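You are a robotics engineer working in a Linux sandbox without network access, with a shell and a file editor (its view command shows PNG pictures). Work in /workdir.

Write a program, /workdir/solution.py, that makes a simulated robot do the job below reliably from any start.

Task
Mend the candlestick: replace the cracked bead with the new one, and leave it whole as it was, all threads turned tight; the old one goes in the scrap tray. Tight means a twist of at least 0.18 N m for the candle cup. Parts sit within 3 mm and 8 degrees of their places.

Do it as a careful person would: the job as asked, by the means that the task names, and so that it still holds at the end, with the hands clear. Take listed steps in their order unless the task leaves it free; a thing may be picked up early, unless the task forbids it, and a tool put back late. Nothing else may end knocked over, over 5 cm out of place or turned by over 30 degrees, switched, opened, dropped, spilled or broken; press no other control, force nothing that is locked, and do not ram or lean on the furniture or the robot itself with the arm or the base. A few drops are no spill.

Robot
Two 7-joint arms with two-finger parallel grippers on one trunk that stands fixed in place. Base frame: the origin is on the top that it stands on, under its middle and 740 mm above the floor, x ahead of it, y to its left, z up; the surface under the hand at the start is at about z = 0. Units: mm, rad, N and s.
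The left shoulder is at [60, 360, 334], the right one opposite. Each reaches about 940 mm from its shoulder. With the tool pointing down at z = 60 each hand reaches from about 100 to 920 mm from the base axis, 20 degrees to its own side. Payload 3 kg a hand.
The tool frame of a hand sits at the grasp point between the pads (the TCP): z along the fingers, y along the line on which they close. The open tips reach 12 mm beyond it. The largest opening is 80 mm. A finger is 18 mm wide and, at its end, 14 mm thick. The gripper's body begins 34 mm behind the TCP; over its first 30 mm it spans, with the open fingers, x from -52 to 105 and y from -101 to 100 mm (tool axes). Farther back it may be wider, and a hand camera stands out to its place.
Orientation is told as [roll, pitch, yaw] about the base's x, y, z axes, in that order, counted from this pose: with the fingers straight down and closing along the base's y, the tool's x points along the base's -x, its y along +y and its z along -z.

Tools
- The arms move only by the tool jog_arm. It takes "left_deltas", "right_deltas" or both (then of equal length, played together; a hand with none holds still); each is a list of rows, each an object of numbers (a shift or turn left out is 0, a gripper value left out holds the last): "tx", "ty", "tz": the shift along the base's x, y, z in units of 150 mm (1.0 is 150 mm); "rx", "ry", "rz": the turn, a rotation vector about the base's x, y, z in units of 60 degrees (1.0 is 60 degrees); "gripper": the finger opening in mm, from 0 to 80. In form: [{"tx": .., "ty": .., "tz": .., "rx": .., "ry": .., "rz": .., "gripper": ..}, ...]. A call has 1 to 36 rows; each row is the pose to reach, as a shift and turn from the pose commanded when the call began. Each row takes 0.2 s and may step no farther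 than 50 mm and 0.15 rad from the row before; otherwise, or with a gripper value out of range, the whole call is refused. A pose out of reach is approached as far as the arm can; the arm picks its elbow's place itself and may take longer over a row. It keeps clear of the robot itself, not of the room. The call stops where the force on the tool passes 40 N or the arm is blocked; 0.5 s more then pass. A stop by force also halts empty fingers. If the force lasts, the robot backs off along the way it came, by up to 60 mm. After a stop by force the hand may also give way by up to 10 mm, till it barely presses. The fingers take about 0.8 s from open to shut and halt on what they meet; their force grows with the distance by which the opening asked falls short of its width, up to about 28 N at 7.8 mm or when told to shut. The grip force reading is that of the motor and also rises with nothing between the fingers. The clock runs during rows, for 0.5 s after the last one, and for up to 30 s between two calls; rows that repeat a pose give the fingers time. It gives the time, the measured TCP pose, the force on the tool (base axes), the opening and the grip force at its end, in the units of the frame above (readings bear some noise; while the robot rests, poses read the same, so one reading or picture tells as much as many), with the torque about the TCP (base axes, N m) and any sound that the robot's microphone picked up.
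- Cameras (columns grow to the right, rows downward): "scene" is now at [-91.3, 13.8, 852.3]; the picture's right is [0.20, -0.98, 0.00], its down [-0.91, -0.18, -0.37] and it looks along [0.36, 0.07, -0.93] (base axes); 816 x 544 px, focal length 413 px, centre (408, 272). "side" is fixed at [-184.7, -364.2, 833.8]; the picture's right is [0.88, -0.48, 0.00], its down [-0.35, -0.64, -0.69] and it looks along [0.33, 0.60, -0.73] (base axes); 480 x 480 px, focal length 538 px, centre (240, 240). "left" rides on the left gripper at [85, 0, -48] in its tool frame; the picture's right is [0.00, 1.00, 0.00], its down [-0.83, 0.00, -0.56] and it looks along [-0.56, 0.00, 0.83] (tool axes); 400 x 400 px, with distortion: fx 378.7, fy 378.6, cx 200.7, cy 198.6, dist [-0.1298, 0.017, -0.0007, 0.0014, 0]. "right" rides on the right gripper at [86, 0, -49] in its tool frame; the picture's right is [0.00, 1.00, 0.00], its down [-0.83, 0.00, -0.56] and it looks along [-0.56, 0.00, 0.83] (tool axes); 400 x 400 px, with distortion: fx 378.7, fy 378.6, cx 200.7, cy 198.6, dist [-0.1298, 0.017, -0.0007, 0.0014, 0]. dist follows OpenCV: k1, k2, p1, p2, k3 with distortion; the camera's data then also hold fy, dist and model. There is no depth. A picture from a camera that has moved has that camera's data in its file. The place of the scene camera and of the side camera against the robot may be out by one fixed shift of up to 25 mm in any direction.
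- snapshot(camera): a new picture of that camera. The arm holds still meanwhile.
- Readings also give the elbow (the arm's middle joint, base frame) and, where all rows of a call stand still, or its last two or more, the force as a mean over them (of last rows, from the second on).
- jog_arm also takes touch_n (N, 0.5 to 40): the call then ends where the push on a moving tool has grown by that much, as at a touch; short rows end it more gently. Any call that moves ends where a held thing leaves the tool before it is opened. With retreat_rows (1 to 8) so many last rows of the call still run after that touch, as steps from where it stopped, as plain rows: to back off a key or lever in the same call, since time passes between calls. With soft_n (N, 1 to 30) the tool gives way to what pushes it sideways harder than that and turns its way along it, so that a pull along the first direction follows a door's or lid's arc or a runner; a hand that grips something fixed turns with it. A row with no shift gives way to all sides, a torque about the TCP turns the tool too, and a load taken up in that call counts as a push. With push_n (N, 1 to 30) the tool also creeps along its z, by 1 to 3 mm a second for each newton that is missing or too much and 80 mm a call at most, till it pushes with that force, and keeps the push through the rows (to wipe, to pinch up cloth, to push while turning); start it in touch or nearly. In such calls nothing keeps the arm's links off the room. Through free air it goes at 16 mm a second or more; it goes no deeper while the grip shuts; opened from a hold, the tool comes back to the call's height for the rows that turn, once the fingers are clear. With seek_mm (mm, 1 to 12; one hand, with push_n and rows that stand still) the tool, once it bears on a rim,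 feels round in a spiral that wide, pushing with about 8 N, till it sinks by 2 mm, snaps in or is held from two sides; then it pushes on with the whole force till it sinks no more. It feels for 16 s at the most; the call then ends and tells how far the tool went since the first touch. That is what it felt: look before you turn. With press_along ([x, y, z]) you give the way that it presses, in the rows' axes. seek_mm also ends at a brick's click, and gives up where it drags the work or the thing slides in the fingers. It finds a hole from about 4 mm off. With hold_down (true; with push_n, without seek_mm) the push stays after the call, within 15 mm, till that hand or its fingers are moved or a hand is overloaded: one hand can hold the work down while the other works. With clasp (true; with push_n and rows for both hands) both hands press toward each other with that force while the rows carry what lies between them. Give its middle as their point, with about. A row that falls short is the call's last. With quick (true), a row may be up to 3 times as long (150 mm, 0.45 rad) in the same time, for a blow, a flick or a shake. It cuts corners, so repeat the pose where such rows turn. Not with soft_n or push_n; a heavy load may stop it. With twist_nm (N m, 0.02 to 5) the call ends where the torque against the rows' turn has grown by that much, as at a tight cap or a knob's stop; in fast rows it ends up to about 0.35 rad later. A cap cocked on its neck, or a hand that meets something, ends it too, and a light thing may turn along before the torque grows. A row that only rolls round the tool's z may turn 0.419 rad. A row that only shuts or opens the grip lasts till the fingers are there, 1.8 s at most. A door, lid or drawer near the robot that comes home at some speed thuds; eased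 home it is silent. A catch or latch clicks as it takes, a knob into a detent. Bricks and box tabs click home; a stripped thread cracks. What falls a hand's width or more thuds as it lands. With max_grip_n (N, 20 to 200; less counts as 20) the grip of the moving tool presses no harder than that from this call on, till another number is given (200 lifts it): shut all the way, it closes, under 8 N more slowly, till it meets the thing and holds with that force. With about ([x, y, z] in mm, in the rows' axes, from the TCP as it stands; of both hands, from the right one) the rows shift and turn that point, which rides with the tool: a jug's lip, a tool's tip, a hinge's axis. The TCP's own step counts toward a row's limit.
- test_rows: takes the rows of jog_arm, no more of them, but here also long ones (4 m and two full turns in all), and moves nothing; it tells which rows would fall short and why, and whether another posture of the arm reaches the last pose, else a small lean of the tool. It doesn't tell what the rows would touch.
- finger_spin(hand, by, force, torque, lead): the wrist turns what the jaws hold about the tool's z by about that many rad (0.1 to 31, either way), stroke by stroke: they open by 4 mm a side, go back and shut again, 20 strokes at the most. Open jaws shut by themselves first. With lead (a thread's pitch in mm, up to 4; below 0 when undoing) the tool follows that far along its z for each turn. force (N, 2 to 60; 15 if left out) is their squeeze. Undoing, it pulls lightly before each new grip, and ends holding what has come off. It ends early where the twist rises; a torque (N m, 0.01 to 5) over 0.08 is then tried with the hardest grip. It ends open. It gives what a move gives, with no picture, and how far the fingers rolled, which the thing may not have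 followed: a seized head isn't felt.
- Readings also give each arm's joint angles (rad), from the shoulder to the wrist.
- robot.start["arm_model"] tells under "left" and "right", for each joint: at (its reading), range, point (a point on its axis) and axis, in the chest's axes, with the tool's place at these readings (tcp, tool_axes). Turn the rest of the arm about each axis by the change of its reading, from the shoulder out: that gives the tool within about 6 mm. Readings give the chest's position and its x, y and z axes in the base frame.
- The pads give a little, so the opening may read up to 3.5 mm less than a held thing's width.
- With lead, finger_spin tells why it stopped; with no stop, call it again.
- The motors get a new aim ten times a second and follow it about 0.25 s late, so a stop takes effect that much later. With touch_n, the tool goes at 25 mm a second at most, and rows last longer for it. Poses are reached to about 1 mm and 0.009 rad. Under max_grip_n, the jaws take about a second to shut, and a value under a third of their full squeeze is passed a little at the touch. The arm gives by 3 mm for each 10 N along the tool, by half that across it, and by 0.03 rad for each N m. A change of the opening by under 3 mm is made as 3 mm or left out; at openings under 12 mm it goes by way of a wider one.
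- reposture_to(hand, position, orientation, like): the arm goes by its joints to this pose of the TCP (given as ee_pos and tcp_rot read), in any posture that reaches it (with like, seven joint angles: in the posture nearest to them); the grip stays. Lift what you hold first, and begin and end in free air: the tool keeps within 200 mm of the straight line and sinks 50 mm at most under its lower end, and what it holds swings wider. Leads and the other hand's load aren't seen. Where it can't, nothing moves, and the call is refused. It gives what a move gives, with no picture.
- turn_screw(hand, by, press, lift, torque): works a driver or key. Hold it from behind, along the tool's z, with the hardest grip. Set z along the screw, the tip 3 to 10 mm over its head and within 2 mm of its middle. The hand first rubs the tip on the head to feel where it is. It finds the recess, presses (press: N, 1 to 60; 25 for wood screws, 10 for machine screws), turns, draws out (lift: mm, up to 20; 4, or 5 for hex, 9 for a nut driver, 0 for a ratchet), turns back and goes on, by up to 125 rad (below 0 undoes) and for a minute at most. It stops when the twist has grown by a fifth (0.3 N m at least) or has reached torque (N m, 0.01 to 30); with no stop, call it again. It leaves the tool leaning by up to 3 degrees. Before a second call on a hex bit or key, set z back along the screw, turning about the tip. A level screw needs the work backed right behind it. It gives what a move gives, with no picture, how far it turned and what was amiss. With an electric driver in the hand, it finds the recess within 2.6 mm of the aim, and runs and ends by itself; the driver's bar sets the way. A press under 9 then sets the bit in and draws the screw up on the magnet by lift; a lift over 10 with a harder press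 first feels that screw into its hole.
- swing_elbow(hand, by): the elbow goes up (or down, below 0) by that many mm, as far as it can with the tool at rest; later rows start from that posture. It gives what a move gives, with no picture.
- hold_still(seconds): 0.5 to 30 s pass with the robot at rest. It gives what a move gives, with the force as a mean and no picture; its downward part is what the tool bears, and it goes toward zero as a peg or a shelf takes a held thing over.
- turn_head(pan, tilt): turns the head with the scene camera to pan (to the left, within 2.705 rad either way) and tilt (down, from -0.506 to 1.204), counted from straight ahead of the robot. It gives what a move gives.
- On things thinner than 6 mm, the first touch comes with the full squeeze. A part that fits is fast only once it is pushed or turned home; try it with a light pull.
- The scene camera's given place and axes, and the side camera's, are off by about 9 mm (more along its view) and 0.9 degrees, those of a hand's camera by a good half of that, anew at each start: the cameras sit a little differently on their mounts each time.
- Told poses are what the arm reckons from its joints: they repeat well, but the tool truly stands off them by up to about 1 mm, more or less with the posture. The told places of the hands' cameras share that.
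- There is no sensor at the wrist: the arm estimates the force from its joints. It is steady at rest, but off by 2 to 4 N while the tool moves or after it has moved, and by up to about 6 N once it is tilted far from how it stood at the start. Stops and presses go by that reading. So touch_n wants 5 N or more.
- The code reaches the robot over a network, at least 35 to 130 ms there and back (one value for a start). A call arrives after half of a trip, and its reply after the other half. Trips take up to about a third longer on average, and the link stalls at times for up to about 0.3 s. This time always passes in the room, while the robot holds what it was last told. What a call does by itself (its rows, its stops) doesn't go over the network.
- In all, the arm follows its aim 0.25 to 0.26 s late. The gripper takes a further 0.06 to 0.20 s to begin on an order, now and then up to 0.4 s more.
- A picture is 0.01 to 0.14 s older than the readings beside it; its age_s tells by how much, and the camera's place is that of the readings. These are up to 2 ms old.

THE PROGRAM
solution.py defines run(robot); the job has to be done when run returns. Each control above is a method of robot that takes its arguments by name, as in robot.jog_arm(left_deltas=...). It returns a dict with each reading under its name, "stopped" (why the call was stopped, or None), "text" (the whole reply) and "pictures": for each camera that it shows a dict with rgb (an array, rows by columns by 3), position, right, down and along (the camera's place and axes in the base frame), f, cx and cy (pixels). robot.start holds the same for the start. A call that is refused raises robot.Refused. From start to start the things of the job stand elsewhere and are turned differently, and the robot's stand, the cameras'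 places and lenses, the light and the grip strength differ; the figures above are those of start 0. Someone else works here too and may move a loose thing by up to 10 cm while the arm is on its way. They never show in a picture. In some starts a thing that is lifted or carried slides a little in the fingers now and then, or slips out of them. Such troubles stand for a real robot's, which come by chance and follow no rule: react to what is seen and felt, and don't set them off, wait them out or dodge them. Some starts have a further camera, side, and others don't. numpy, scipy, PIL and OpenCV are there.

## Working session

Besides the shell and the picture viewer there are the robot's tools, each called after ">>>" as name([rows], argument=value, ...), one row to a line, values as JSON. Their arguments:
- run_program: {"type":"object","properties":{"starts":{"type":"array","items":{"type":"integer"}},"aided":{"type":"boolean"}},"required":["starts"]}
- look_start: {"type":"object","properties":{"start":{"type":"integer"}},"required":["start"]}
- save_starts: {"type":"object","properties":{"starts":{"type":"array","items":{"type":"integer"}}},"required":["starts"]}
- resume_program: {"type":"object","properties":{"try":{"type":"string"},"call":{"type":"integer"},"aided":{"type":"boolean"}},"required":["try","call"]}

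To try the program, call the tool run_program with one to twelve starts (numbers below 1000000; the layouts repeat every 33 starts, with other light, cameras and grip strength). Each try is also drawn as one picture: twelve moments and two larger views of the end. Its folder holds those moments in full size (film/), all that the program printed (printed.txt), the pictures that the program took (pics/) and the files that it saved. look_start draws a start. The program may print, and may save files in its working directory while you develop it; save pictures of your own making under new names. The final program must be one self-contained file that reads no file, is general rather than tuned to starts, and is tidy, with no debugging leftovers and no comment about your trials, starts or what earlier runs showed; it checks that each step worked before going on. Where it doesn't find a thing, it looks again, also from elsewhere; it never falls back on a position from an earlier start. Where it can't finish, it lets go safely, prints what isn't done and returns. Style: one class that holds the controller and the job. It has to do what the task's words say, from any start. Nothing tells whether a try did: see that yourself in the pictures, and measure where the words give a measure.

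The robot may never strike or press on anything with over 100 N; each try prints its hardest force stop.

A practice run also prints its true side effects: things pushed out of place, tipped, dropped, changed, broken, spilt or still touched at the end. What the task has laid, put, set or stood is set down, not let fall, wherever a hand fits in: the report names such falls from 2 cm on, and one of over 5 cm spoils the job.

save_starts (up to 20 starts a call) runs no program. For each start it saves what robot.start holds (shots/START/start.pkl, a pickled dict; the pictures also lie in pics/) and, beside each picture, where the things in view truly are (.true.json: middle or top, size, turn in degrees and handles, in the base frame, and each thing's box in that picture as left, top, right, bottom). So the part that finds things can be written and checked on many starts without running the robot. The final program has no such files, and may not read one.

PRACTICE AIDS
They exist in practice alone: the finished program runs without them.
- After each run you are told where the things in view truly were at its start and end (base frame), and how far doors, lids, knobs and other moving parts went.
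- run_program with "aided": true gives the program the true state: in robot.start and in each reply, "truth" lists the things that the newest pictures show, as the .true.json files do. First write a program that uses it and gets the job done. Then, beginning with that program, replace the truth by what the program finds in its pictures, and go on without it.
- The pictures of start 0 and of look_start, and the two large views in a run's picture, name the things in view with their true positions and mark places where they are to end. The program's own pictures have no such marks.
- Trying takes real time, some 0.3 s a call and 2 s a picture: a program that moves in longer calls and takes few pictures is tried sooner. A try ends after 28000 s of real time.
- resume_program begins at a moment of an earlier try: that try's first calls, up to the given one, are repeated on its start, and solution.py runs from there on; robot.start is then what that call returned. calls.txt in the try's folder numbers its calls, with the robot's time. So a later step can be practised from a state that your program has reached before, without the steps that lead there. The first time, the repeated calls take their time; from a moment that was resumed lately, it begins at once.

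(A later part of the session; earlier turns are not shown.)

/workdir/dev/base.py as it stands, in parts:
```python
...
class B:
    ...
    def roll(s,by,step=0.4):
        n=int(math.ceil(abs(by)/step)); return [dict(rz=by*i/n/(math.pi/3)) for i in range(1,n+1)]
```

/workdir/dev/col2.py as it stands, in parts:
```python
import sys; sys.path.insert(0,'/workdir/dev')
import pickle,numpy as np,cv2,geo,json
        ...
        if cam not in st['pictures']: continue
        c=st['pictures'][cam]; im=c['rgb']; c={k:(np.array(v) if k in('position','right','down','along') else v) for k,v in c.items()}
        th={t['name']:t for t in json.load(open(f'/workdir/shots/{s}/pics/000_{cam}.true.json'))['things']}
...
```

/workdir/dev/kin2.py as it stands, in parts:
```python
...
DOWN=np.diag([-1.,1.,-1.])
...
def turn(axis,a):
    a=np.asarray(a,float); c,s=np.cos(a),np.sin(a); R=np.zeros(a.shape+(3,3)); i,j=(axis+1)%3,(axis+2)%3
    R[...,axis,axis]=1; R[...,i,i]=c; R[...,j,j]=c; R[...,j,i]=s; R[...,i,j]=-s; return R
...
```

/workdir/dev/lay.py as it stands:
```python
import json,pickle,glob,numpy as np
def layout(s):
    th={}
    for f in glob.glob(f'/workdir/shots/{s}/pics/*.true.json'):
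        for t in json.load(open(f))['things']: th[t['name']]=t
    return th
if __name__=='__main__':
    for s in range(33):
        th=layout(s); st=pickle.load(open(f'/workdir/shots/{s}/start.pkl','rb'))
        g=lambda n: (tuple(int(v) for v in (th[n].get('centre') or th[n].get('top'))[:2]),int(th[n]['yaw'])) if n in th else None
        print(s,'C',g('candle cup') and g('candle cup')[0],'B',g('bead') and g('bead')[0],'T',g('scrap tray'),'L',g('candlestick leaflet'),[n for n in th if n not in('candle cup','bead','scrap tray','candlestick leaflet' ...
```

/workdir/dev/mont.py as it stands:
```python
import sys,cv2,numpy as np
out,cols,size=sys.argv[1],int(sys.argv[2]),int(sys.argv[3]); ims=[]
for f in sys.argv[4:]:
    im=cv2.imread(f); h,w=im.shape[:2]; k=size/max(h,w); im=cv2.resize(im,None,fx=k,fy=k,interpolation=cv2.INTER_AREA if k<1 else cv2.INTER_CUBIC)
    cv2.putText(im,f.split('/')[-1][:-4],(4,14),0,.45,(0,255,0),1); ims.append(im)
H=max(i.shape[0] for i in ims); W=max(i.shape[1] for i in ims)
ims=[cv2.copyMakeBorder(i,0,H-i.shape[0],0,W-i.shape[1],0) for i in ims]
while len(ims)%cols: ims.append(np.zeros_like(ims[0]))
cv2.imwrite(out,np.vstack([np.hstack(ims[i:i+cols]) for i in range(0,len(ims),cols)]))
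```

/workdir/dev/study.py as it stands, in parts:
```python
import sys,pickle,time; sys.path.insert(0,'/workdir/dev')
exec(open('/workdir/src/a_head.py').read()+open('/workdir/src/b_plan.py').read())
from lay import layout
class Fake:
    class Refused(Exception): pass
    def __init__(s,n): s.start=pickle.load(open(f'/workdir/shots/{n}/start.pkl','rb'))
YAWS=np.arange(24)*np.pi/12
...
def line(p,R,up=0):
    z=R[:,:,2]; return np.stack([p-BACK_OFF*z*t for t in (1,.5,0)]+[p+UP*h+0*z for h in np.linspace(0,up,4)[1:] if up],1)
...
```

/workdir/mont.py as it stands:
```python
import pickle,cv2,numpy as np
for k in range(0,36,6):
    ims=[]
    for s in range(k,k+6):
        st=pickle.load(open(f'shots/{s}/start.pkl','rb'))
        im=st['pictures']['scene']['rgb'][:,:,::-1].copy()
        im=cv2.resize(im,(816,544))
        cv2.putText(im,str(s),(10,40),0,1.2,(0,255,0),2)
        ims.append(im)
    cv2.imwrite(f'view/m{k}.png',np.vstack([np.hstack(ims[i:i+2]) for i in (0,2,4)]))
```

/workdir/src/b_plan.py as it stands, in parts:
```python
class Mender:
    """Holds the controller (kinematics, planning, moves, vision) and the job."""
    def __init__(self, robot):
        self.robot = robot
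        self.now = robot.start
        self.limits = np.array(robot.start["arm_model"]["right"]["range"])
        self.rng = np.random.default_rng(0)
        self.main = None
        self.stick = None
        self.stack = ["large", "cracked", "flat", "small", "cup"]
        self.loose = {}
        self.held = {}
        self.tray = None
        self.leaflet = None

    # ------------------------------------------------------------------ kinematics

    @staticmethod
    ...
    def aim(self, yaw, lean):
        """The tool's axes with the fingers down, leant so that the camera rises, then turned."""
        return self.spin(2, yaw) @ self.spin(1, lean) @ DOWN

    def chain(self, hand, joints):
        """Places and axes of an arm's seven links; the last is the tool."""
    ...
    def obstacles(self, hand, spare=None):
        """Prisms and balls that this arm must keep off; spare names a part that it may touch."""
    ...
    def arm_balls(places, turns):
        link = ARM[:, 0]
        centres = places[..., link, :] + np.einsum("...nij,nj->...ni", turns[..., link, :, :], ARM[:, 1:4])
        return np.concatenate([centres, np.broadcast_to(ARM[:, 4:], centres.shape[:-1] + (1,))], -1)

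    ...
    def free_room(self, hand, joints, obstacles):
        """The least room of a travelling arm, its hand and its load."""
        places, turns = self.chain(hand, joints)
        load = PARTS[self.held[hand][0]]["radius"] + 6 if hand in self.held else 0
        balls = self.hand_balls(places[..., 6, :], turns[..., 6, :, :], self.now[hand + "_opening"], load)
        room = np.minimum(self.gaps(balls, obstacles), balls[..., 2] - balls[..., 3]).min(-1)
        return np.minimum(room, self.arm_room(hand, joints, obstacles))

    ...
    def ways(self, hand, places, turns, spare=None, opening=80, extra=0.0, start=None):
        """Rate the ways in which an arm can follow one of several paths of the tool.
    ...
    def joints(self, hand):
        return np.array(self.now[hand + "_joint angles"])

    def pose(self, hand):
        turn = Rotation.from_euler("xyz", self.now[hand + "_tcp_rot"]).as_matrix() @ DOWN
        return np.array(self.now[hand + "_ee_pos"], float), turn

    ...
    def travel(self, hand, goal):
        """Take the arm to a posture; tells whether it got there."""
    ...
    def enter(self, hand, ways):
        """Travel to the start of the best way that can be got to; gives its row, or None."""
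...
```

View /workdir/view/m.png

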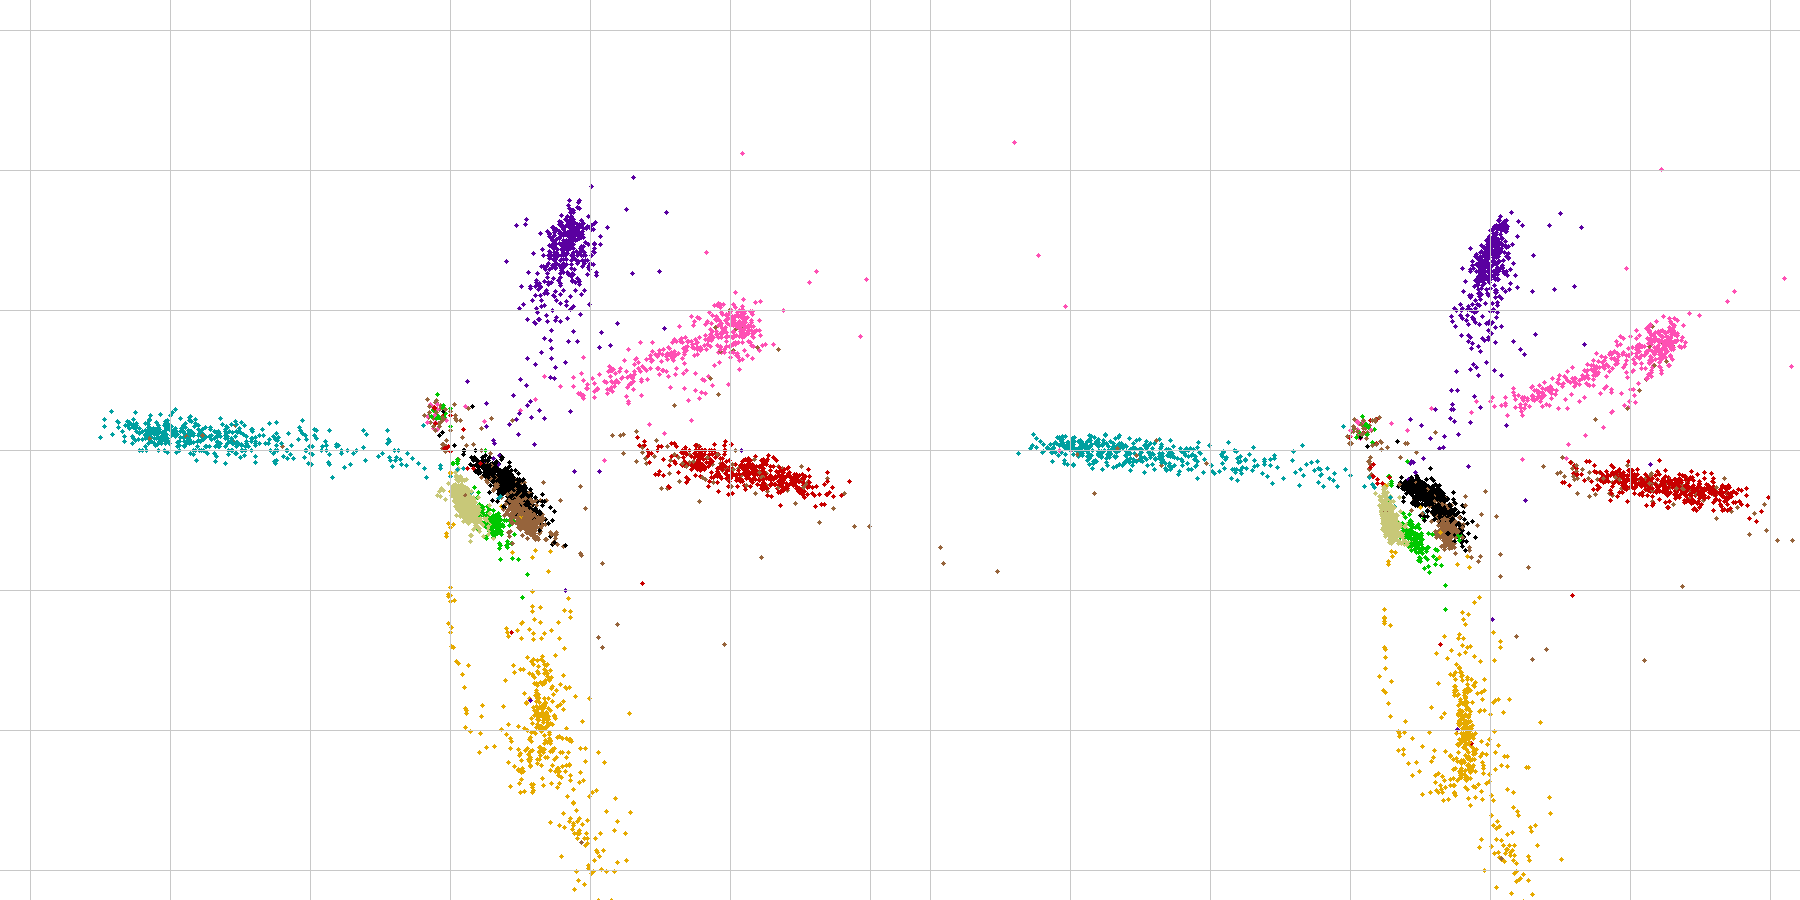

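```bash
cd /workdir; cat > src/a2_shapes.py <<'E'
# Shapes as convex pieces turned on a lathe (radius and height about the middle), and the dark
# openings in their ends (radius, height).
SHAPES = {name: [[(part["radius"] * math.cos(a), part["height"] / 2 * math.sin(a) / math.sin(1.14))
                  for a in np.linspace(-1.14, 1.14, 21)]] for name, part in PARTS.items() if name != "cup"}
SHAPES["cup"] = [[(7.5, -20), (7.5, -13)], [(15, -13), (15, 17)], [(18, 17), (18, 20)]]
SHAPES["foot"] = [[(51.5, 0), (51.5, 6)]]
OPENINGS = {name: [(3.7, part["height"] / 2), (3.7, -part["height"] / 2)] for name, part in PARTS.items()}
OPENINGS["cup"] = [(11, 20)]

# Colours as stretches in the plane of log(red / green) and log(blue / green), and their spread.
TABLE_COLOUR = np.array([0.265, -0.225])
COLOURS = {
    "large": ((-0.45, 0.0), (-1.8, 0.1), 0.17),
    "cracked": ((0.55, 0.25), (1.5, 0.6), 0.13),
    "new": ((0.55, 0.25), (1.5, 0.6), 0.13),
    "flat": ((0.04, -0.16), (0.09, -0.36), 0.055),
    "small": ((0.3, 0.4), (0.55, 1.2), 0.15),
    "cup": ((0.2, -0.7), (0.5, -1.8), 0.2),
    "tray": ((0.7, 0.0), (1.7, -0.2), 0.1),
    "paper": ((0.0, -0.03), (0.04, -0.11), 0.05),
    "table": ((0.25, -0.19), (0.3, -0.27), 0.035),
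}
E
cat > src/c_see.py <<'E'

    # ------------------------------------------------------------------ pictures

    @staticmethod
    def frame(axis):
        """The shortest turn that takes the vertical to axis."""
        pivot = np.cross(UP, axis) + [1e-9, 0, 0]
        angle = math.atan2(np.linalg.norm(pivot), axis[2])
        return Rotation.from_rotvec(pivot / np.linalg.norm(pivot) * angle).as_matrix()

    def view(self, camera):
        """Take a picture and prepare it for the search of colours and edges."""
        view = dict(self.robot.snapshot(camera=camera)["pictures"][camera], camera=camera, likeness={})
        view["axes"] = np.array([view["right"], view["down"], view["along"]], float).T
        view["rgb"] = np.asarray(view["rgb"], np.float32)
        soft = cv2.GaussianBlur(view["rgb"], (0, 0), 1.0) + 6
        view["light"] = soft.mean(2)
        chroma = np.log(soft[..., [0, 2]] / soft[..., 1:2])
        table = chroma[(np.linalg.norm(chroma - TABLE_COLOUR, axis=2) < 0.11) & (view["light"] > 70)]
        if camera not in self.cast and len(table) > 10000:
            self.cast[camera] = np.median(table, 0) - TABLE_COLOUR
        view["chroma"] = (chroma - self.cast.get(camera, 0)).astype(np.float32)
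        view["blinds"] = []
        if camera in HANDS:
            view["tool"] = place, turn = self.pose(camera)
            gap = self.now[camera + "_opening"] / 2
            finger = np.array([(x, gap + y, z) for x in (-11, 11) for y, z in ((0, 13), (16, 13), (0, -34), (30, -34))])
            view["blinds"] = [place + (finger * [1, side, 1]) @ turn.T for side in (-1, 1)]
        return view

    @staticmethod
    def likeness(view, name):
        """How much each pixel looks like the colour of a thing, from 0 to 1."""
        if name not in view["likeness"]:
            a, b, spread = (np.array(value, np.float32) for value in COLOURS[name])
            along = ((view["chroma"] - a) @ (b - a) / ((b - a) @ (b - a))).clip(0, 1)
            off = view["chroma"] - a - along[..., None] * (b - a)
            view["likeness"][name] = np.exp(-(off ** 2).sum(2) / (2 * spread ** 2))
        return view["likeness"][name]

    def eye(self, view):
        """A camera's place and axes, with what has been learnt about its mount."""
        mount = self.mount[view["camera"]]
        return view["position"] + view["axes"] @ mount[:3], view["axes"] @ Rotation.from_rotvec(mount[3:]).as_matrix()

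    def project(self, view, points):
        place, axes = self.eye(view)
        local = (points - place) @ axes
        x, y = (np.clip(local[..., k] / local[..., 2].clip(10, None), -1.3, 1.3) for k in (0, 1))
        k1, k2, p1, p2, k3 = view.get("dist", (0, 0, 0, 0, 0))
        r = x * x + y * y
        gain = 1 + r * (k1 + r * (k2 + r * k3))
        x, y = x * gain + 2 * p1 * x * y + p2 * (r + 2 * x * x), y * gain + p1 * (r + 2 * y * y) + 2 * p2 * x * y
        return np.stack([view["f"] * x + view["cx"], view.get("fy", view["f"]) * y + view["cy"]], -1)

    @staticmethod
    def sample(image, pixels):
        """An image's values at a table of pixels; zero outside."""
        return cv2.remap(image, pixels.astype(np.float32), None, cv2.INTER_LINEAR)

    def stack_bodies(self, place, stack):
        """The candlestick with these parts on it, as (name, middle, axes) for each body."""
        bodies = [("foot", place, np.eye(3))] + [(name, place + PARTS[name]["seat"] * UP, np.eye(3)) for name in stack]
        return bodies + ([] if "cup" in stack else [("rod " + stack[-1], place, np.eye(3))])

    @staticmethod
    def pieces(name):
        if not name.startswith("rod"):
            return SHAPES[name]
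        under = PARTS[name.split()[1]]
        return [[(3, under["seat"] + under["height"] / 2), (3, ROD_TOP - 0.8), (2.2, ROD_TOP)]]

    def outlines(self, view, bodies, others=()):
        """The visible outlines of bodies, which others may hide, and a mask of all that they cover.

        Each outline is (index of the body, points in its frame, normals in the picture, colour inside).
        """
        eye = self.eye(view)[0]
        angles = np.arange(64) * np.pi / 32
        circle = np.stack([np.cos(angles), np.sin(angles), 0 * angles], 1)
        solids = [(np.linalg.norm(middle + axes[:, 2] * np.mean(piece, 0)[1] - eye), index, piece)
                  for index, (name, middle, axes) in enumerate([*bodies, *others]) for piece in self.pieces(name)]
        solids += [(0, None, blind) for blind in view["blinds"]]
        covered = np.zeros(view["light"].shape, np.uint8)
        found = []

        def add(index, loop, colour):
            pixels = self.project(view, middle + loop @ axes.T)
            length = np.r_[0, np.linalg.norm(np.roll(pixels, -1, 0) - pixels, axis=1).cumsum()]
            steps = np.linspace(0, length[-1], int(np.clip(length[-1] / 5, 16, 90)), endpoint=False)
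            points, before, after = (np.stack([np.interp(steps + d, length[:-1], c, period=length[-1]) for c in loop.T], 1)
                                     for d in (0, -1.5, 1.5))
            at, before, after = (self.project(view, middle + p @ axes.T) for p in (points, before, after))
            normals = (after - before)[:, ::-1] * [1, -1]
            normals *= np.sign(((at - at.mean(0)) * normals).sum()) / (np.linalg.norm(normals, axis=1)[:, None] + 1e-9)
            seen = ((at > 2) & (at < np.array(covered.shape[::-1]) - 3)).all(1)
            if np.linalg.norm(middle - view.get("tool", (eye,))[0]) > 0:
                seen &= self.sample(covered, at[None])[0] == 0
            if seen.any():
                found.append((index, points[seen], normals[seen], colour))

        for _, index, piece in sorted(solids, key=lambda solid: solid[0]):
            if index is None:
                hull = cv2.convexHull(self.project(view, piece).astype(np.float32))[:, 0]
            else:
                name, middle, axes = [*bodies, *others][index]
                surface = np.concatenate([radius * circle + height * UP for radius, height in piece])
                pixels = self.project(view, middle + surface @ axes.T).astype(np.float32)
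                corners = cv2.convexHull(pixels, returnPoints=False)[:, 0]
                hull = pixels[corners]
                if index < len(bodies) and np.ptp(hull, axis=0).min() > 1:
                    add(index, surface[corners], name if name in COLOURS else "dark" if name == "foot" else None)
                    for radius, height in OPENINGS.get(name, ()):
                        sight = (eye - middle) @ axes - height * UP
                        at_end = any(abs(height - level) < 0.01 for _, level in piece)
                        if at_end and sight[2] * np.sign(height) > 0.25 * np.linalg.norm(sight):
                            add(index, radius * circle + height * UP, "dark")
            cv2.fillConvexPoly(covered, hull.round().astype(np.int32), 255)
            cv2.polylines(covered, [hull.round().astype(np.int32)], True, 255, 3)
        return found, covered

    def edges(self, view, pixels, normals, colour, reach):
        """The best edge within reach of each pixel along its normal: how far out, and whether it is clear."""
        steps = np.arange(-reach - 4, reach + 4.01, 0.5)
        rays = pixels[:, None] + steps[:, None] * normals[:, None]
        aside = normals[:, None, ::-1] * [1, -1]
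        profile = np.mean([self.sample(view["rgb"], rays + aside * d) for d in (-1.2, 0, 1.2)], 0)
        slope = profile[:, 7:-5] - profile[:, 5:-7] + 0.6 * (profile[:, 8:-4] - profile[:, 4:-8])
        strength = np.linalg.norm(slope, axis=2)
        merit = strength / (profile[:, 6:-6].mean(2) + 40) * np.exp(-0.3 * (steps[6:-6] / reach) ** 2)
        if colour == "dark":
            merit *= slope.sum(2) > 0
        elif colour:
            like = self.sample(self.likeness(view, colour), rays)
            merit *= (0.35 + like[:, :-12]) * (1.2 - like[:, 12:])
        inside = ((rays > 1) & (rays < np.array(view["light"].shape[::-1]) - 2)).all(2)
        merit *= inside[:, 4:-8] & inside[:, 8:-4]
        peaks = (strength[:, 1:-1] >= strength[:, :-2]) & (strength[:, 1:-1] > strength[:, 2:])
        rows, best = np.arange(len(pixels)), (merit[:, 1:-1] * peaks).argmax(1) + 1
        a, b, c = (strength[rows, best + d] for d in (-1, 0, 1))
        offset = steps[best + 6] + 0.25 * (c - a) / np.maximum(2 * b - a - c, 1e-6)
        return offset, peaks[rows, best - 1] & (merit[rows, best] > 0.05)

    def fit(self, views, build, spread, reaches=(7, 4, 2.5), others=()):
        """Fit the bodies that build(values) gives to the edges in views.

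        spread tells how far each value may lie from zero. Gives the values, and for each body the
        number of outline points that were looked for and the number found in their place.
        """
        values = np.zeros(len(spread))
        for reach in reaches:
            bodies, marks = build(values), []
            for view in views:
                for index, points, normals, colour in self.outlines(view, bodies, others)[0]:
                    pixels = self.project(view, bodies[index][1] + points @ bodies[index][2].T)
                    offset, clear = self.edges(view, pixels, normals, colour, reach)
                    marks.append((view, index, points, normals, (pixels * normals).sum(1) + offset, clear))

            def misses(values):
                bodies = build(values)
                return [(self.project(view, bodies[index][1] + points @ bodies[index][2].T) * normals).sum(1) - edge
                        for view, index, points, normals, edge, _ in marks]

            def errors(values):
                off = np.concatenate([[]] + [miss[mark[-1]] for miss, mark in zip(misses(values), marks)])
                scale = reach / 4
                return np.r_[np.sign(off) * scale * np.sqrt(np.log1p((off / scale) ** 2)), values / spread]

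            values = least_squares(errors, values, x_scale=spread, max_nfev=15).x
        support = np.zeros((len(build(values)), 2))
        for miss, mark in zip(misses(values), marks):
            support[mark[1]] += len(miss), (mark[-1] & (abs(miss) < 1.2)).sum()
        return values, support
E
cat > dev/vload.py <<'E'
import sys,pickle,time,json,glob; sys.path.insert(0,'/workdir/dev')
import os
SRC=''.join(open(f).read() for f in sorted(glob.glob('/workdir/src/*.py')))
exec(SRC)
class Pic:
    class Refused(Exception): pass
    def __init__(s,n=0): s.start=pickle.load(open(f'/workdir/shots/{n}/start.pkl','rb'))
    def snapshot(s,camera): return {'pictures':{camera:s.pic}}
def new(n=0):
    m=Mender(Pic(n)); m.now=dict(m.now)
    if not hasattr(m,'cast'): m.cast={}; m.mount={c:np.zeros(6) for c in('left','right','scene','side')}
    return m
def load(m,png,opening=80,tool=None):
    c=json.load(open(png[:-4]+'.json')); c['rgb']=cv2.imread(png)[:,:,::-1]; cam=png[:-4].split('_')[-1]; m.robot.pic=c
    if cam in HANDS:
        A=np.array([c['right'],c['down'],c['along']]).T; L=np.array([[0,1,0],[-.829,0,-.559],[-.559,0,.829]]).T
        R=A@L.T; p=np.array(c['position'])-R@[86,0,-49]
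        m.now[cam+'_ee_pos']=p; m.now[cam+'_tcp_rot']=Rotation.from_matrix(R@DOWN).as_euler('xyz'); m.now[cam+'_opening']=opening
    return m.view(cam)
def draw(m,view,bodies,others=(),k=2,reach=3):
    im=cv2.resize(np.ascontiguousarray((255*(view['rgb'][:,:,::-1]/255)**.8).astype(np.uint8)),None,fx=k,fy=k,interpolation=cv2.INTER_CUBIC)
    for i,pts,n,col in m.outlines(view,bodies,others)[0]:
        uv=m.project(view,bodies[i][1]+pts@bodies[i][2].T); off,ok=m.edges(view,uv,n,col,reach)
        for p,nn,o,g in zip(uv,n,off,ok):
            q=((p+.5)*k-.5); e=((p+nn*o*5+.5)*k-.5)
            if g: cv2.line(im,tuple(np.round(q).astype(int)),tuple(np.round(e).astype(int)),(255,255,0),1)
            cv2.circle(im,tuple(np.round(q).astype(int)),1,(0,255,0) if g and abs(o)<1.2 else (0,0,255),-1)
    return im
def sheet(ims,cols,out='/workdir/view/m.png'):
    ims=list(ims)+[ims[0]*0]*(-len(ims)%cols); cv2.imwrite(out,np.vstack([np.hstack(ims[i:i+cols]) for i in range(0,len(ims),cols)]))
E
ls runs/003_start0/pics runs/004_start0/pics; python3 dev/mont.py view/m.png 5 380 runs/003_start0/pics/*right.png runs/004_start0/pics/*right.png runs/010_start0/candle*.png runs/010_start0/small*.png; cat runs/003_start0/pics/00*right.json | head -30
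```

```text
runs/003_start0/pics:
000_left.json
000_left.png
000_right.json
000_right.png
000_scene.json
000_scene.png
000_side.json
000_side.png
005_left.json
005_left.png
007_left.json
007_left.png
010_left.json
010_left.png
013_left.json
013_left.png
015_left.json
015_left.png
019_left.json
019_left.png
021_left.json
021_left.png
023_left.json
023_left.png
025_scene.json
025_scene.png
026_side.json
026_side.png

runs/004_start0/pics:
000_left.json
000_left.png
000_right.json
000_right.png
000_scene.json
000_scene.png
000_side.json
000_side.png
005_right.json
005_right.png
007_right.json
007_right.png
011_scene.json
011_scene.png
013_scene.json
013_scene.png
015_scene.json
015_scene.png
017_scene.json
017_scene.png
019_scene.json
019_scene.png
021_scene.json
021_scene.png
022_right.json
022_right.png
025_scene.json
025_scene.png
026_right.json
026_right.png
{"position": [397.2, -37.2, 445.6], "right": [-0.0006, 1.0, 0.001], "down": [0.8279, -0.0002, 0.561], "along": [0.561, 0.0011, -0.8279], "f": 378.7, "cx": 200.7, "cy": 198.6, "fy": 378.6, "dist": [-0.1298, 0.017, -0.0007, 0.0014, 0], "model": "radial", "age_s": 0.08}
```

View /workdir/view/m.png

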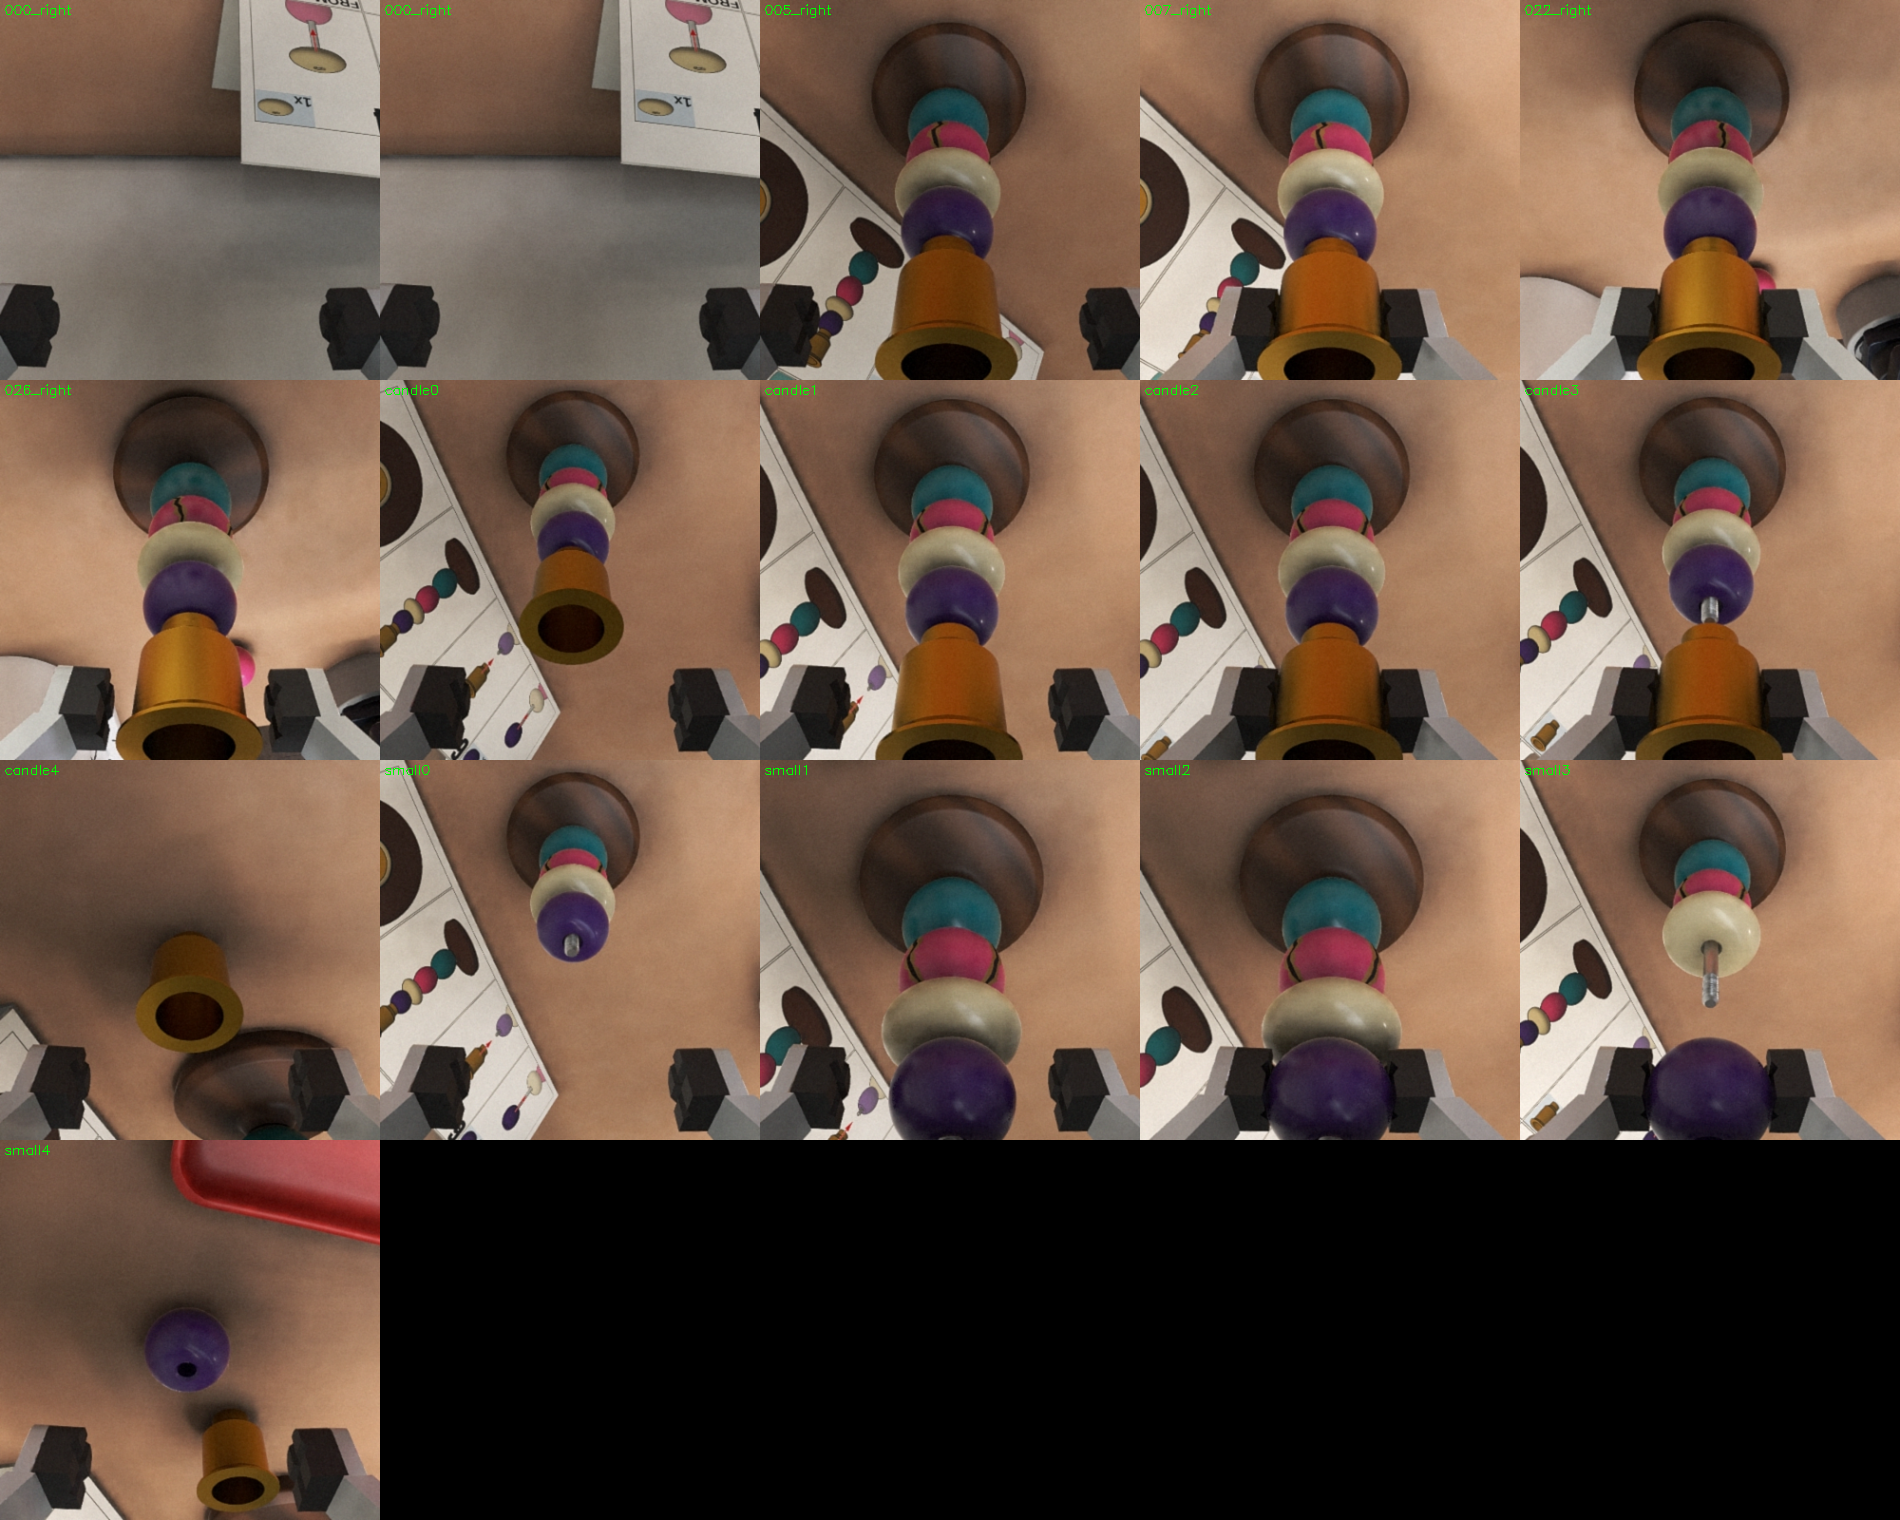

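```bash
cd /workdir; python3 - <<'E'
import re
s=open('src/b_plan.py').read()
s=s.replace("        self.leaflet = None\n","        self.leaflet = None\n        self.cast = {}\n        self.mount = {camera: np.zeros(6) for camera in (*HANDS, \"scene\")}\n",1)
open('src/b_plan.py','w').write(s)
E
cat > dev/e11.py <<'E'

import pickle
YAWS=np.arange(24)*np.pi/12
def standby(m,hand):
    best=None
    for q1 in (-1.6,-1.2,-.8,-.4,0,.4,.8,1.2,1.6):
        q=np.array([q1,0,-0.45-q1,1.9,0,1.24,-0.4]); P,F=m.chain(hand,q); b=m.arm_balls(P,F)[:4]
        d=(np.linalg.norm(b[:,:2]-m.stick,axis=1)-b[:,3]).min(); c=-min(d,230)+10*abs(q1)
        if best is None or c<best[0]: best=(c,q)
    return best[1]
def run(robot):
    m=Mender(robot); th={t['name']:t for t in robot.start['truth']}; recs=[]
    m.stick=np.array(th['candle cup']['centre'][:2]); m.loose={'new':(np.array(th['bead']['centre']),UP)}
    t=th['scrap tray']; m.tray=(*(t.get('top') or t['centre'])[:2],math.radians(t['yaw']))
    t=th['candlestick leaflet']; m.leaflet=(*t['centre'][:2],math.radians(t['yaw']))
    for h in HANDS: print(h,m.travel(h,standby(m,h)),m.now['clock'])
    def snap(c,tag):
        p=robot.snapshot(camera=c)['pictures'][c]; recs.append(dict(tag=tag,cam=c,pic=p,now={k:v for k,v in m.now.items() if k!='pictures'}))
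    for pan,tilt in ((0,1.2),(0.7,1.2),(-0.7,1.2),(0,1.0)):
        m.now=robot.turn_head(pan=pan,tilt=tilt); snap('scene','survey')
    h='right'
    def look(target,dist,yaws,lean,tag):
        R=m.aim(np.array(yaws),lean); P=target-R@(np.array([86,0,-49])+dist*np.array([-.56,0,.83]))
        w=m.ways(h,P[:,None],R[:,None]); w=[x for x in w if m.free_room(h,x[2],m.obstacles(h))>12]
        row=m.enter(h,w); print(tag,np.round(target),dist,lean,row,len(w),m.now['clock'],m.now['stopped'],np.round(m.joints(h),2))
        if row is not None: snap(h,tag)
    S=np.array([*m.stick,0.])
    for y in (-1,0.5,2): look(S+UP*135,200,y+np.array([0,-.3,.3]),0.,'stick')
    for y in (2,3.3,4.6): look(S+UP*150+[15,10,0],150,y+np.array([0,-.3,.3]),0.5,'stick')
    for z,d in ((170,135),(120,150),(60,175),(110,230)): look(S+UP*z,d,YAWS,-0.75,'stick')
    look(S+UP*30,200,YAWS,-0.6,'stick')
    for y,l,d in ((0,.7,200),(0.8,.5,220),(-.8,.3,220),(0,.9,180)): look(np.array([75,0,70.]),d,y+np.array([0,-.3,.3]),l,'mast')
    for y in (np.pi,2.2,4.0): look(np.array([60,0,70.]),210,y+np.array([0,-.3,.3]),-0.6,'mast')
    look(np.array([*m.tray[:2],0]),300,YAWS,0.5,'tray')
    pickle.dump(recs,open('data.pkl','wb'))
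E
cat src/*.py dev/e11.py > solution.py
```

```text
(no output)
```

>>> run_program(starts=[7,22], aided=true)

```text
start 7: the program crashed; ended at 0 s after 0 calls; force stops 0; side effects: none; picture: runs/014_start7/film.png
truly, at the start (base frame, mm): candlestick foot middle [215.0, 126.0, 81.0], turned -154.0 degrees; large bead middle [215.0, 126.0, 51.0], turned -154.0 degrees; bead middle [90.0, -3.0, 18.0], turned 27.0 degrees; flat bead middle [215.0, 126.0, 117.0], turned -154.0 degrees; small bead middle [215.0, 126.0, 140.0], turned -154.0 degrees; candle cup middle [215.0, 126.0, 173.0], turned -154.0 degrees; cracked bead middle [215.0, 126.0, 90.0], turned -154.0 degrees; scrap tray top [40.0, -154.0, 4.0], turned -58.0 degrees; candlestick leaflet middle [440.0, 206.0, 133.0], turned -87.0 degrees
truly, at the end (base frame, mm): candlestick foot middle [215.0, 126.0, 81.0], turned -154.0 degrees; large bead middle [215.0, 126.0, 51.0], turned -154.0 degrees; bead middle [90.0, -3.0, 18.0], turned 27.0 degrees; flat bead middle [215.0, 126.0, 117.0], turned -154.0 degrees; small bead middle [215.0, 126.0, 140.0], turned -154.0 degrees; candle cup middle [215.0, 126.0, 173.0], turned -154.0 degrees; cracked bead middle [215.0, 126.0, 90.0], turned -154.0 degrees; scrap tray top [40.0, -154.0, 4.0], turned -58.0 degrees; candlestick leaflet middle [440.0, 206.0, 133.0], turned -87.0 degrees
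Traceback (most recent call last):
  File "solution.py", line 4, in <module>
    for a in np.linspace(-1.14, 1.14, 21)]] for name, part in PARTS.items() if name != "cup"}
                                                              ^^^^^
NameError: name 'PARTS' is not defined

start 22: the program crashed; ended at 0 s after 0 calls; force stops 0; side effects: none; picture: runs/014_start22/film.png
truly, at the start (base frame, mm): candlestick foot middle [204.0, 142.0, 81.0], turned -123.0 degrees; large bead middle [204.0, 142.0, 51.0], turned -123.0 degrees; bead middle [231.0, -48.0, 18.0], turned 5.0 degrees; flat bead middle [204.0, 142.0, 117.0], turned -123.0 degrees; small bead middle [204.0, 142.0, 140.0], turned -123.0 degrees; candle cup middle [204.0, 142.0, 173.0], turned -123.0 degrees; cracked bead middle [204.0, 142.0, 90.0], turned -123.0 degrees; scrap tray top [225.0, -161.0, 4.0], turned -111.0 degrees; candlestick leaflet middle [482.0, 95.0, 133.0], turned -80.0 degrees
truly, at the end (base frame, mm): candlestick foot middle [204.0, 142.0, 81.0], turned -123.0 degrees; large bead middle [204.0, 142.0, 51.0], turned -123.0 degrees; bead middle [231.0, -48.0, 18.0], turned 5.0 degrees; flat bead middle [204.0, 142.0, 117.0], turned -123.0 degrees; small bead middle [204.0, 142.0, 140.0], turned -123.0 degrees; candle cup middle [204.0, 142.0, 173.0], turned -123.0 degrees; cracked bead middle [204.0, 142.0, 90.0], turned -123.0 degrees; scrap tray top [225.0, -161.0, 4.0], turned -111.0 degrees; candlestick leaflet middle [482.0, 95.0, 133.0], turned -80.0 degrees
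Traceback (most recent call last):
  File "solution.py", line 4, in <module>
    for a in np.linspace(-1.14, 1.14, 21)]] for name, part in PARTS.items() if name != "cup"}
                                                              ^^^^^
NameError: name 'PARTS' is not defined
```

```bash
cd /workdir; ls -la --time-style=full-iso runs/014* runs/015* | grep -E "runs|solution|printed|data"; cat runs/014*/printed.txt
```

```text
runs/014_start22:
-rw-r--r--  1 agent agent    683 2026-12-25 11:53:27.722902982 +0000 printed.txt
-rw-r--r--  1 agent agent  33076 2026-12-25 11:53:27.054265342 +0000 solution.py
runs/014_start7:
-rw-r--r--  1 agent agent    683 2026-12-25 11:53:27.714902982 +0000 printed.txt
-rw-r--r--  1 agent agent  33076 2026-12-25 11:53:27.013804403 +0000 solution.py
Traceback (most recent call last):
  File "solution.py", line 4, in <module>
    for a in np.linspace(-1.14, 1.14, 21)]] for name, part in PARTS.items() if name != "cup"}
                                                              ^^^^^
NameError: name 'PARTS' is not defined
Traceback (most recent call last):
  File "solution.py", line 4, in <module>
    for a in np.linspace(-1.14, 1.14, 21)]] for name, part in PARTS.items() if name != "cup"}
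                                                              ^^^^^
NameError: name 'PARTS' is not definedls: cannot access 'runs/015*': No such file or directory
```

```bash
cd /workdir; mv src/a_head.py src/a1_head.py; sed -i 's#a_head#a1_head#' dev/study.py; cat src/*.py dev/e11.py > solution.py; python3 -c "exec(open('solution.py').read())"
```

```text
(no output)
```

>>> run_program(starts=[7,22], aided=true)

```text
start 7: the program ran to its end; ended at 109 s after 84 calls; force stops 4, the hardest at 54 N; side effects: none; picture: runs/015_start7/film.png
truly, at the start (base frame, mm): candlestick foot middle [215.0, 126.0, 81.0], turned -154.0 degrees; large bead middle [215.0, 126.0, 51.0], turned -154.0 degrees; bead middle [90.0, -3.0, 18.0], turned 27.0 degrees; flat bead middle [215.0, 126.0, 117.0], turned -154.0 degrees; small bead middle [215.0, 126.0, 140.0], turned -154.0 degrees; candle cup middle [215.0, 126.0, 173.0], turned -154.0 degrees; cracked bead middle [215.0, 126.0, 90.0], turned -154.0 degrees; scrap tray top [40.0, -154.0, 4.0], turned -58.0 degrees; candlestick leaflet middle [440.0, 206.0, 133.0], turned -87.0 degrees
truly, at the end (base frame, mm): candlestick foot middle [215.0, 126.0, 81.0], turned -154.0 degrees; large bead middle [215.0, 126.0, 51.0], turned -154.0 degrees; bead middle [90.0, -3.0, 18.0], turned 27.0 degrees; flat bead middle [215.0, 126.0, 117.0], turned -154.0 degrees; small bead middle [215.0, 126.0, 140.0], turned -154.0 degrees; candle cup middle [215.0, 126.0, 173.0], turned -154.0 degrees; cracked bead middle [215.0, 126.0, 90.0], turned -154.0 degrees; scrap tray top [40.0, -154.0, 4.0], turned -58.0 degrees; scrap tray middle [40.0, -154.0, 12.0], turned -58.0 degrees
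right False 7.7
left False 11.0
stick [215. 126. 135.] 200 0.0 1 39 29.7 None [-0.12  0.97  1.64  2.14 -1.02  1.31 -3.01]
stick [215. 126. 135.] 200 0.0 2 72 38.0 None [ 0.34 -0.13  0.94  2.38  0.13  0.84  0.38]
stick [215. 126. 135.] 200 0.0 0 89 40.5 None [ 0.52 -0.08  0.7   2.37  0.07  0.84 -0.83]
stick [230. 136. 150.] 150 0.5 1 64 43.3 None [ 0.93  0.48  0.47  1.72 -0.35  1.49 -0.18]
stick [230. 136. 150.] 150 0.5 1 38 46.4 None [ 1.03  0.11  0.42  2.28 -0.72  0.9  -1.06]
stick [230. 136. 150.] 150 0.5 1 182 51.7 None [ 1.08 -0.08  0.09  2.71 -0.48  0.   -2.65]
stick [215. 126. 170.] 135 -0.75 10 746 56.4 None [ 1.52  0.11 -0.55  2.31  0.96  1.07 -2.28]
stick [215. 126. 120.] 150 -0.75 16 545 60.8 None [ 1.31  0.7  -0.15  1.44  0.18  1.76 -3.06]
stick [215. 126.  60.] 175 -0.75 17 321 62.5 None [ 1.09  0.89  0.26  1.28 -0.18  1.75 -3.07]
stick [215. 126. 110.] 230 -0.75 8 319 69.6 None [ 1.26 -0.09 -0.38  2.66  1.25  0.71 -2.28]
stick [215. 126.  30.] 200 -0.6 7 317 72.3 None [ 1.52  0.13 -0.35  2.61  1.8   0.4  -2.36]
mast [75.  0. 70.] 200 0.7 0 111 78.0 None [ 1.4  -0.07 -0.28  2.62  0.71  1.06  0.62]
mast [75.  0. 70.] 220 0.5 1 74 79.7 None [ 1.15 -0.11  0.16  2.53  0.41  1.12  0.55]
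mast [75.  0. 70.] 220 0.3 2 69 83.0 None [ 1.49 -0.41 -0.04  2.88  0.48  0.61  1.57]
mast [75.  0. 70.] 180 0.9 1 40 85.3 None [ 1.65  0.02 -0.67  2.7   1.03  1.09  0.46]
mast [60.  0. 70.] 210 -0.6 0 115 91.9 None [ 1.83 -0.03 -0.72  2.61  0.65  0.96 -2.52]
mast [60.  0. 70.] 210 -0.6 0 53 97.0 None [ 2.49 -0.81 -1.25  2.86  2.2  -0.34 -3.27]
mast [60.  0. 70.] 210 -0.6 2 24 101.3 None [ 1.66  0.32 -0.25  2.11  0.22  1.32 -3.02]
tray [  40. -154.    0.] 300 0.5 5 170 108.6 None [ 1.78 -0.53 -0.25  2.87  0.01  1.27  0.28]

start 22: the program ran to its end; ended at 112 s after 85 calls; force stops 0; side effects: none; picture: runs/015_start22/film.png
truly, at the start (base frame, mm): candlestick foot middle [204.0, 142.0, 81.0], turned -123.0 degrees; large bead middle [204.0, 142.0, 51.0], turned -123.0 degrees; bead middle [231.0, -48.0, 18.0], turned 5.0 degrees; flat bead middle [204.0, 142.0, 117.0], turned -123.0 degrees; small bead middle [204.0, 142.0, 140.0], turned -123.0 degrees; candle cup middle [204.0, 142.0, 173.0], turned -123.0 degrees; cracked bead middle [204.0, 142.0, 90.0], turned -123.0 degrees; scrap tray top [225.0, -161.0, 4.0], turned -111.0 degrees; candlestick leaflet middle [482.0, 95.0, 133.0], turned -80.0 degrees
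truly, at the end (base frame, mm): candlestick foot middle [204.0, 142.0, 81.0], turned -123.0 degrees; large bead middle [204.0, 142.0, 51.0], turned -123.0 degrees; bead middle [231.0, -48.0, 18.0], turned 5.0 degrees; flat bead middle [204.0, 142.0, 117.0], turned -123.0 degrees; small bead middle [204.0, 142.0, 140.0], turned -123.0 degrees; candle cup middle [204.0, 142.0, 173.0], turned -123.0 degrees; cracked bead middle [204.0, 142.0, 90.0], turned -123.0 degrees; scrap tray top [225.0, -161.0, 4.0], turned -111.0 degrees; scrap tray middle [225.0, -161.0, 12.0], turned -111.0 degrees; candlestick leaflet middle [482.0, 95.0, 133.0], turned -80.0 degrees
right True 10.6
left True 15.7
stick [204. 142. 135.] 200 0.0 1 36 35.2 None [-0.04  0.52  1.45  2.14 -0.62  1.02 -3.24]
stick [204. 142. 135.] 200 0.0 2 61 42.9 None [ 0.38 -0.06  0.93  2.34  0.07  0.85  0.46]
stick [204. 142. 135.] 200 0.0 2 74 45.9 None [ 0.41 -0.02  0.83  2.31  0.02  0.85 -1.07]
stick [219. 152. 150.] 150 0.5 1 40 48.8 None [ 1.02  0.51  0.4   1.66 -0.32  1.51 -0.18]
stick [219. 152. 150.] 150 0.5 1 36 55.1 None [ 1.2   0.15  0.27  2.23 -0.7   0.93 -1.06]
stick [219. 152. 150.] 150 0.5 1 182 60.7 None [ 0.91 -0.05  0.3   2.67 -0.47  0.02 -2.62]
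stick [204. 142. 170.] 135 -0.75 11 691 65.8 None [ 0.68  0.22  0.34  2.14  0.71  1.15 -2.28]
stick [204. 142. 120.] 150 -0.75 10 593 68.1 None [ 0.57  0.23  0.44  2.3   0.88  0.91 -2.28]
stick [204. 142.  60.] 175 -0.75 9 350 69.6 None [ 0.34  0.3   0.66  2.43  1.11  0.63 -2.36]
stick [204. 142. 110.] 230 -0.75 9 361 71.2 None [ 0.05  0.1   0.82  2.47  1.    0.83 -2.28]
stick [204. 142.  30.] 200 -0.6 9 391 72.7 None [ 0.33  0.31  0.7   2.45  0.92  0.5  -2.2 ]
mast [75.  0. 70.] 200 0.7 2 111 79.0 None [0.37 0.06 0.8  2.48 0.52 1.17 0.53]
mast [75.  0. 70.] 220 0.5 1 74 80.3 None [ 0.45 -0.16  0.86  2.52  0.5   1.16  0.47]
mast [75.  0. 70.] 220 0.3 2 69 83.7 None [ 1.32 -0.4   0.15  2.87  0.58  0.64  1.5 ]
mast [75.  0. 70.] 180 0.9 0 75 90.6 None [0.74 0.14 0.29 2.52 0.77 1.18 0.46]
mast [60.  0. 70.] 210 -0.6 2 115 97.7 None [ 0.78  0.1   0.39  2.45  0.47  1.06 -2.6 ]
mast [60.  0. 70.] 210 -0.6 2 53 100.5 None [ 0.3  -0.48  0.87  2.95  1.35  0.98 -2.44]
mast [60.  0. 70.] 210 -0.6 2 48 104.9 None [ 0.94  0.35  0.5   2.12  0.01  1.29 -2.84]
tray [ 225. -161.    0.] 300 0.5 4 537 111.6 None [ 0.86 -0.32  0.07  2.7  -0.04  1.26 -0.11]
```

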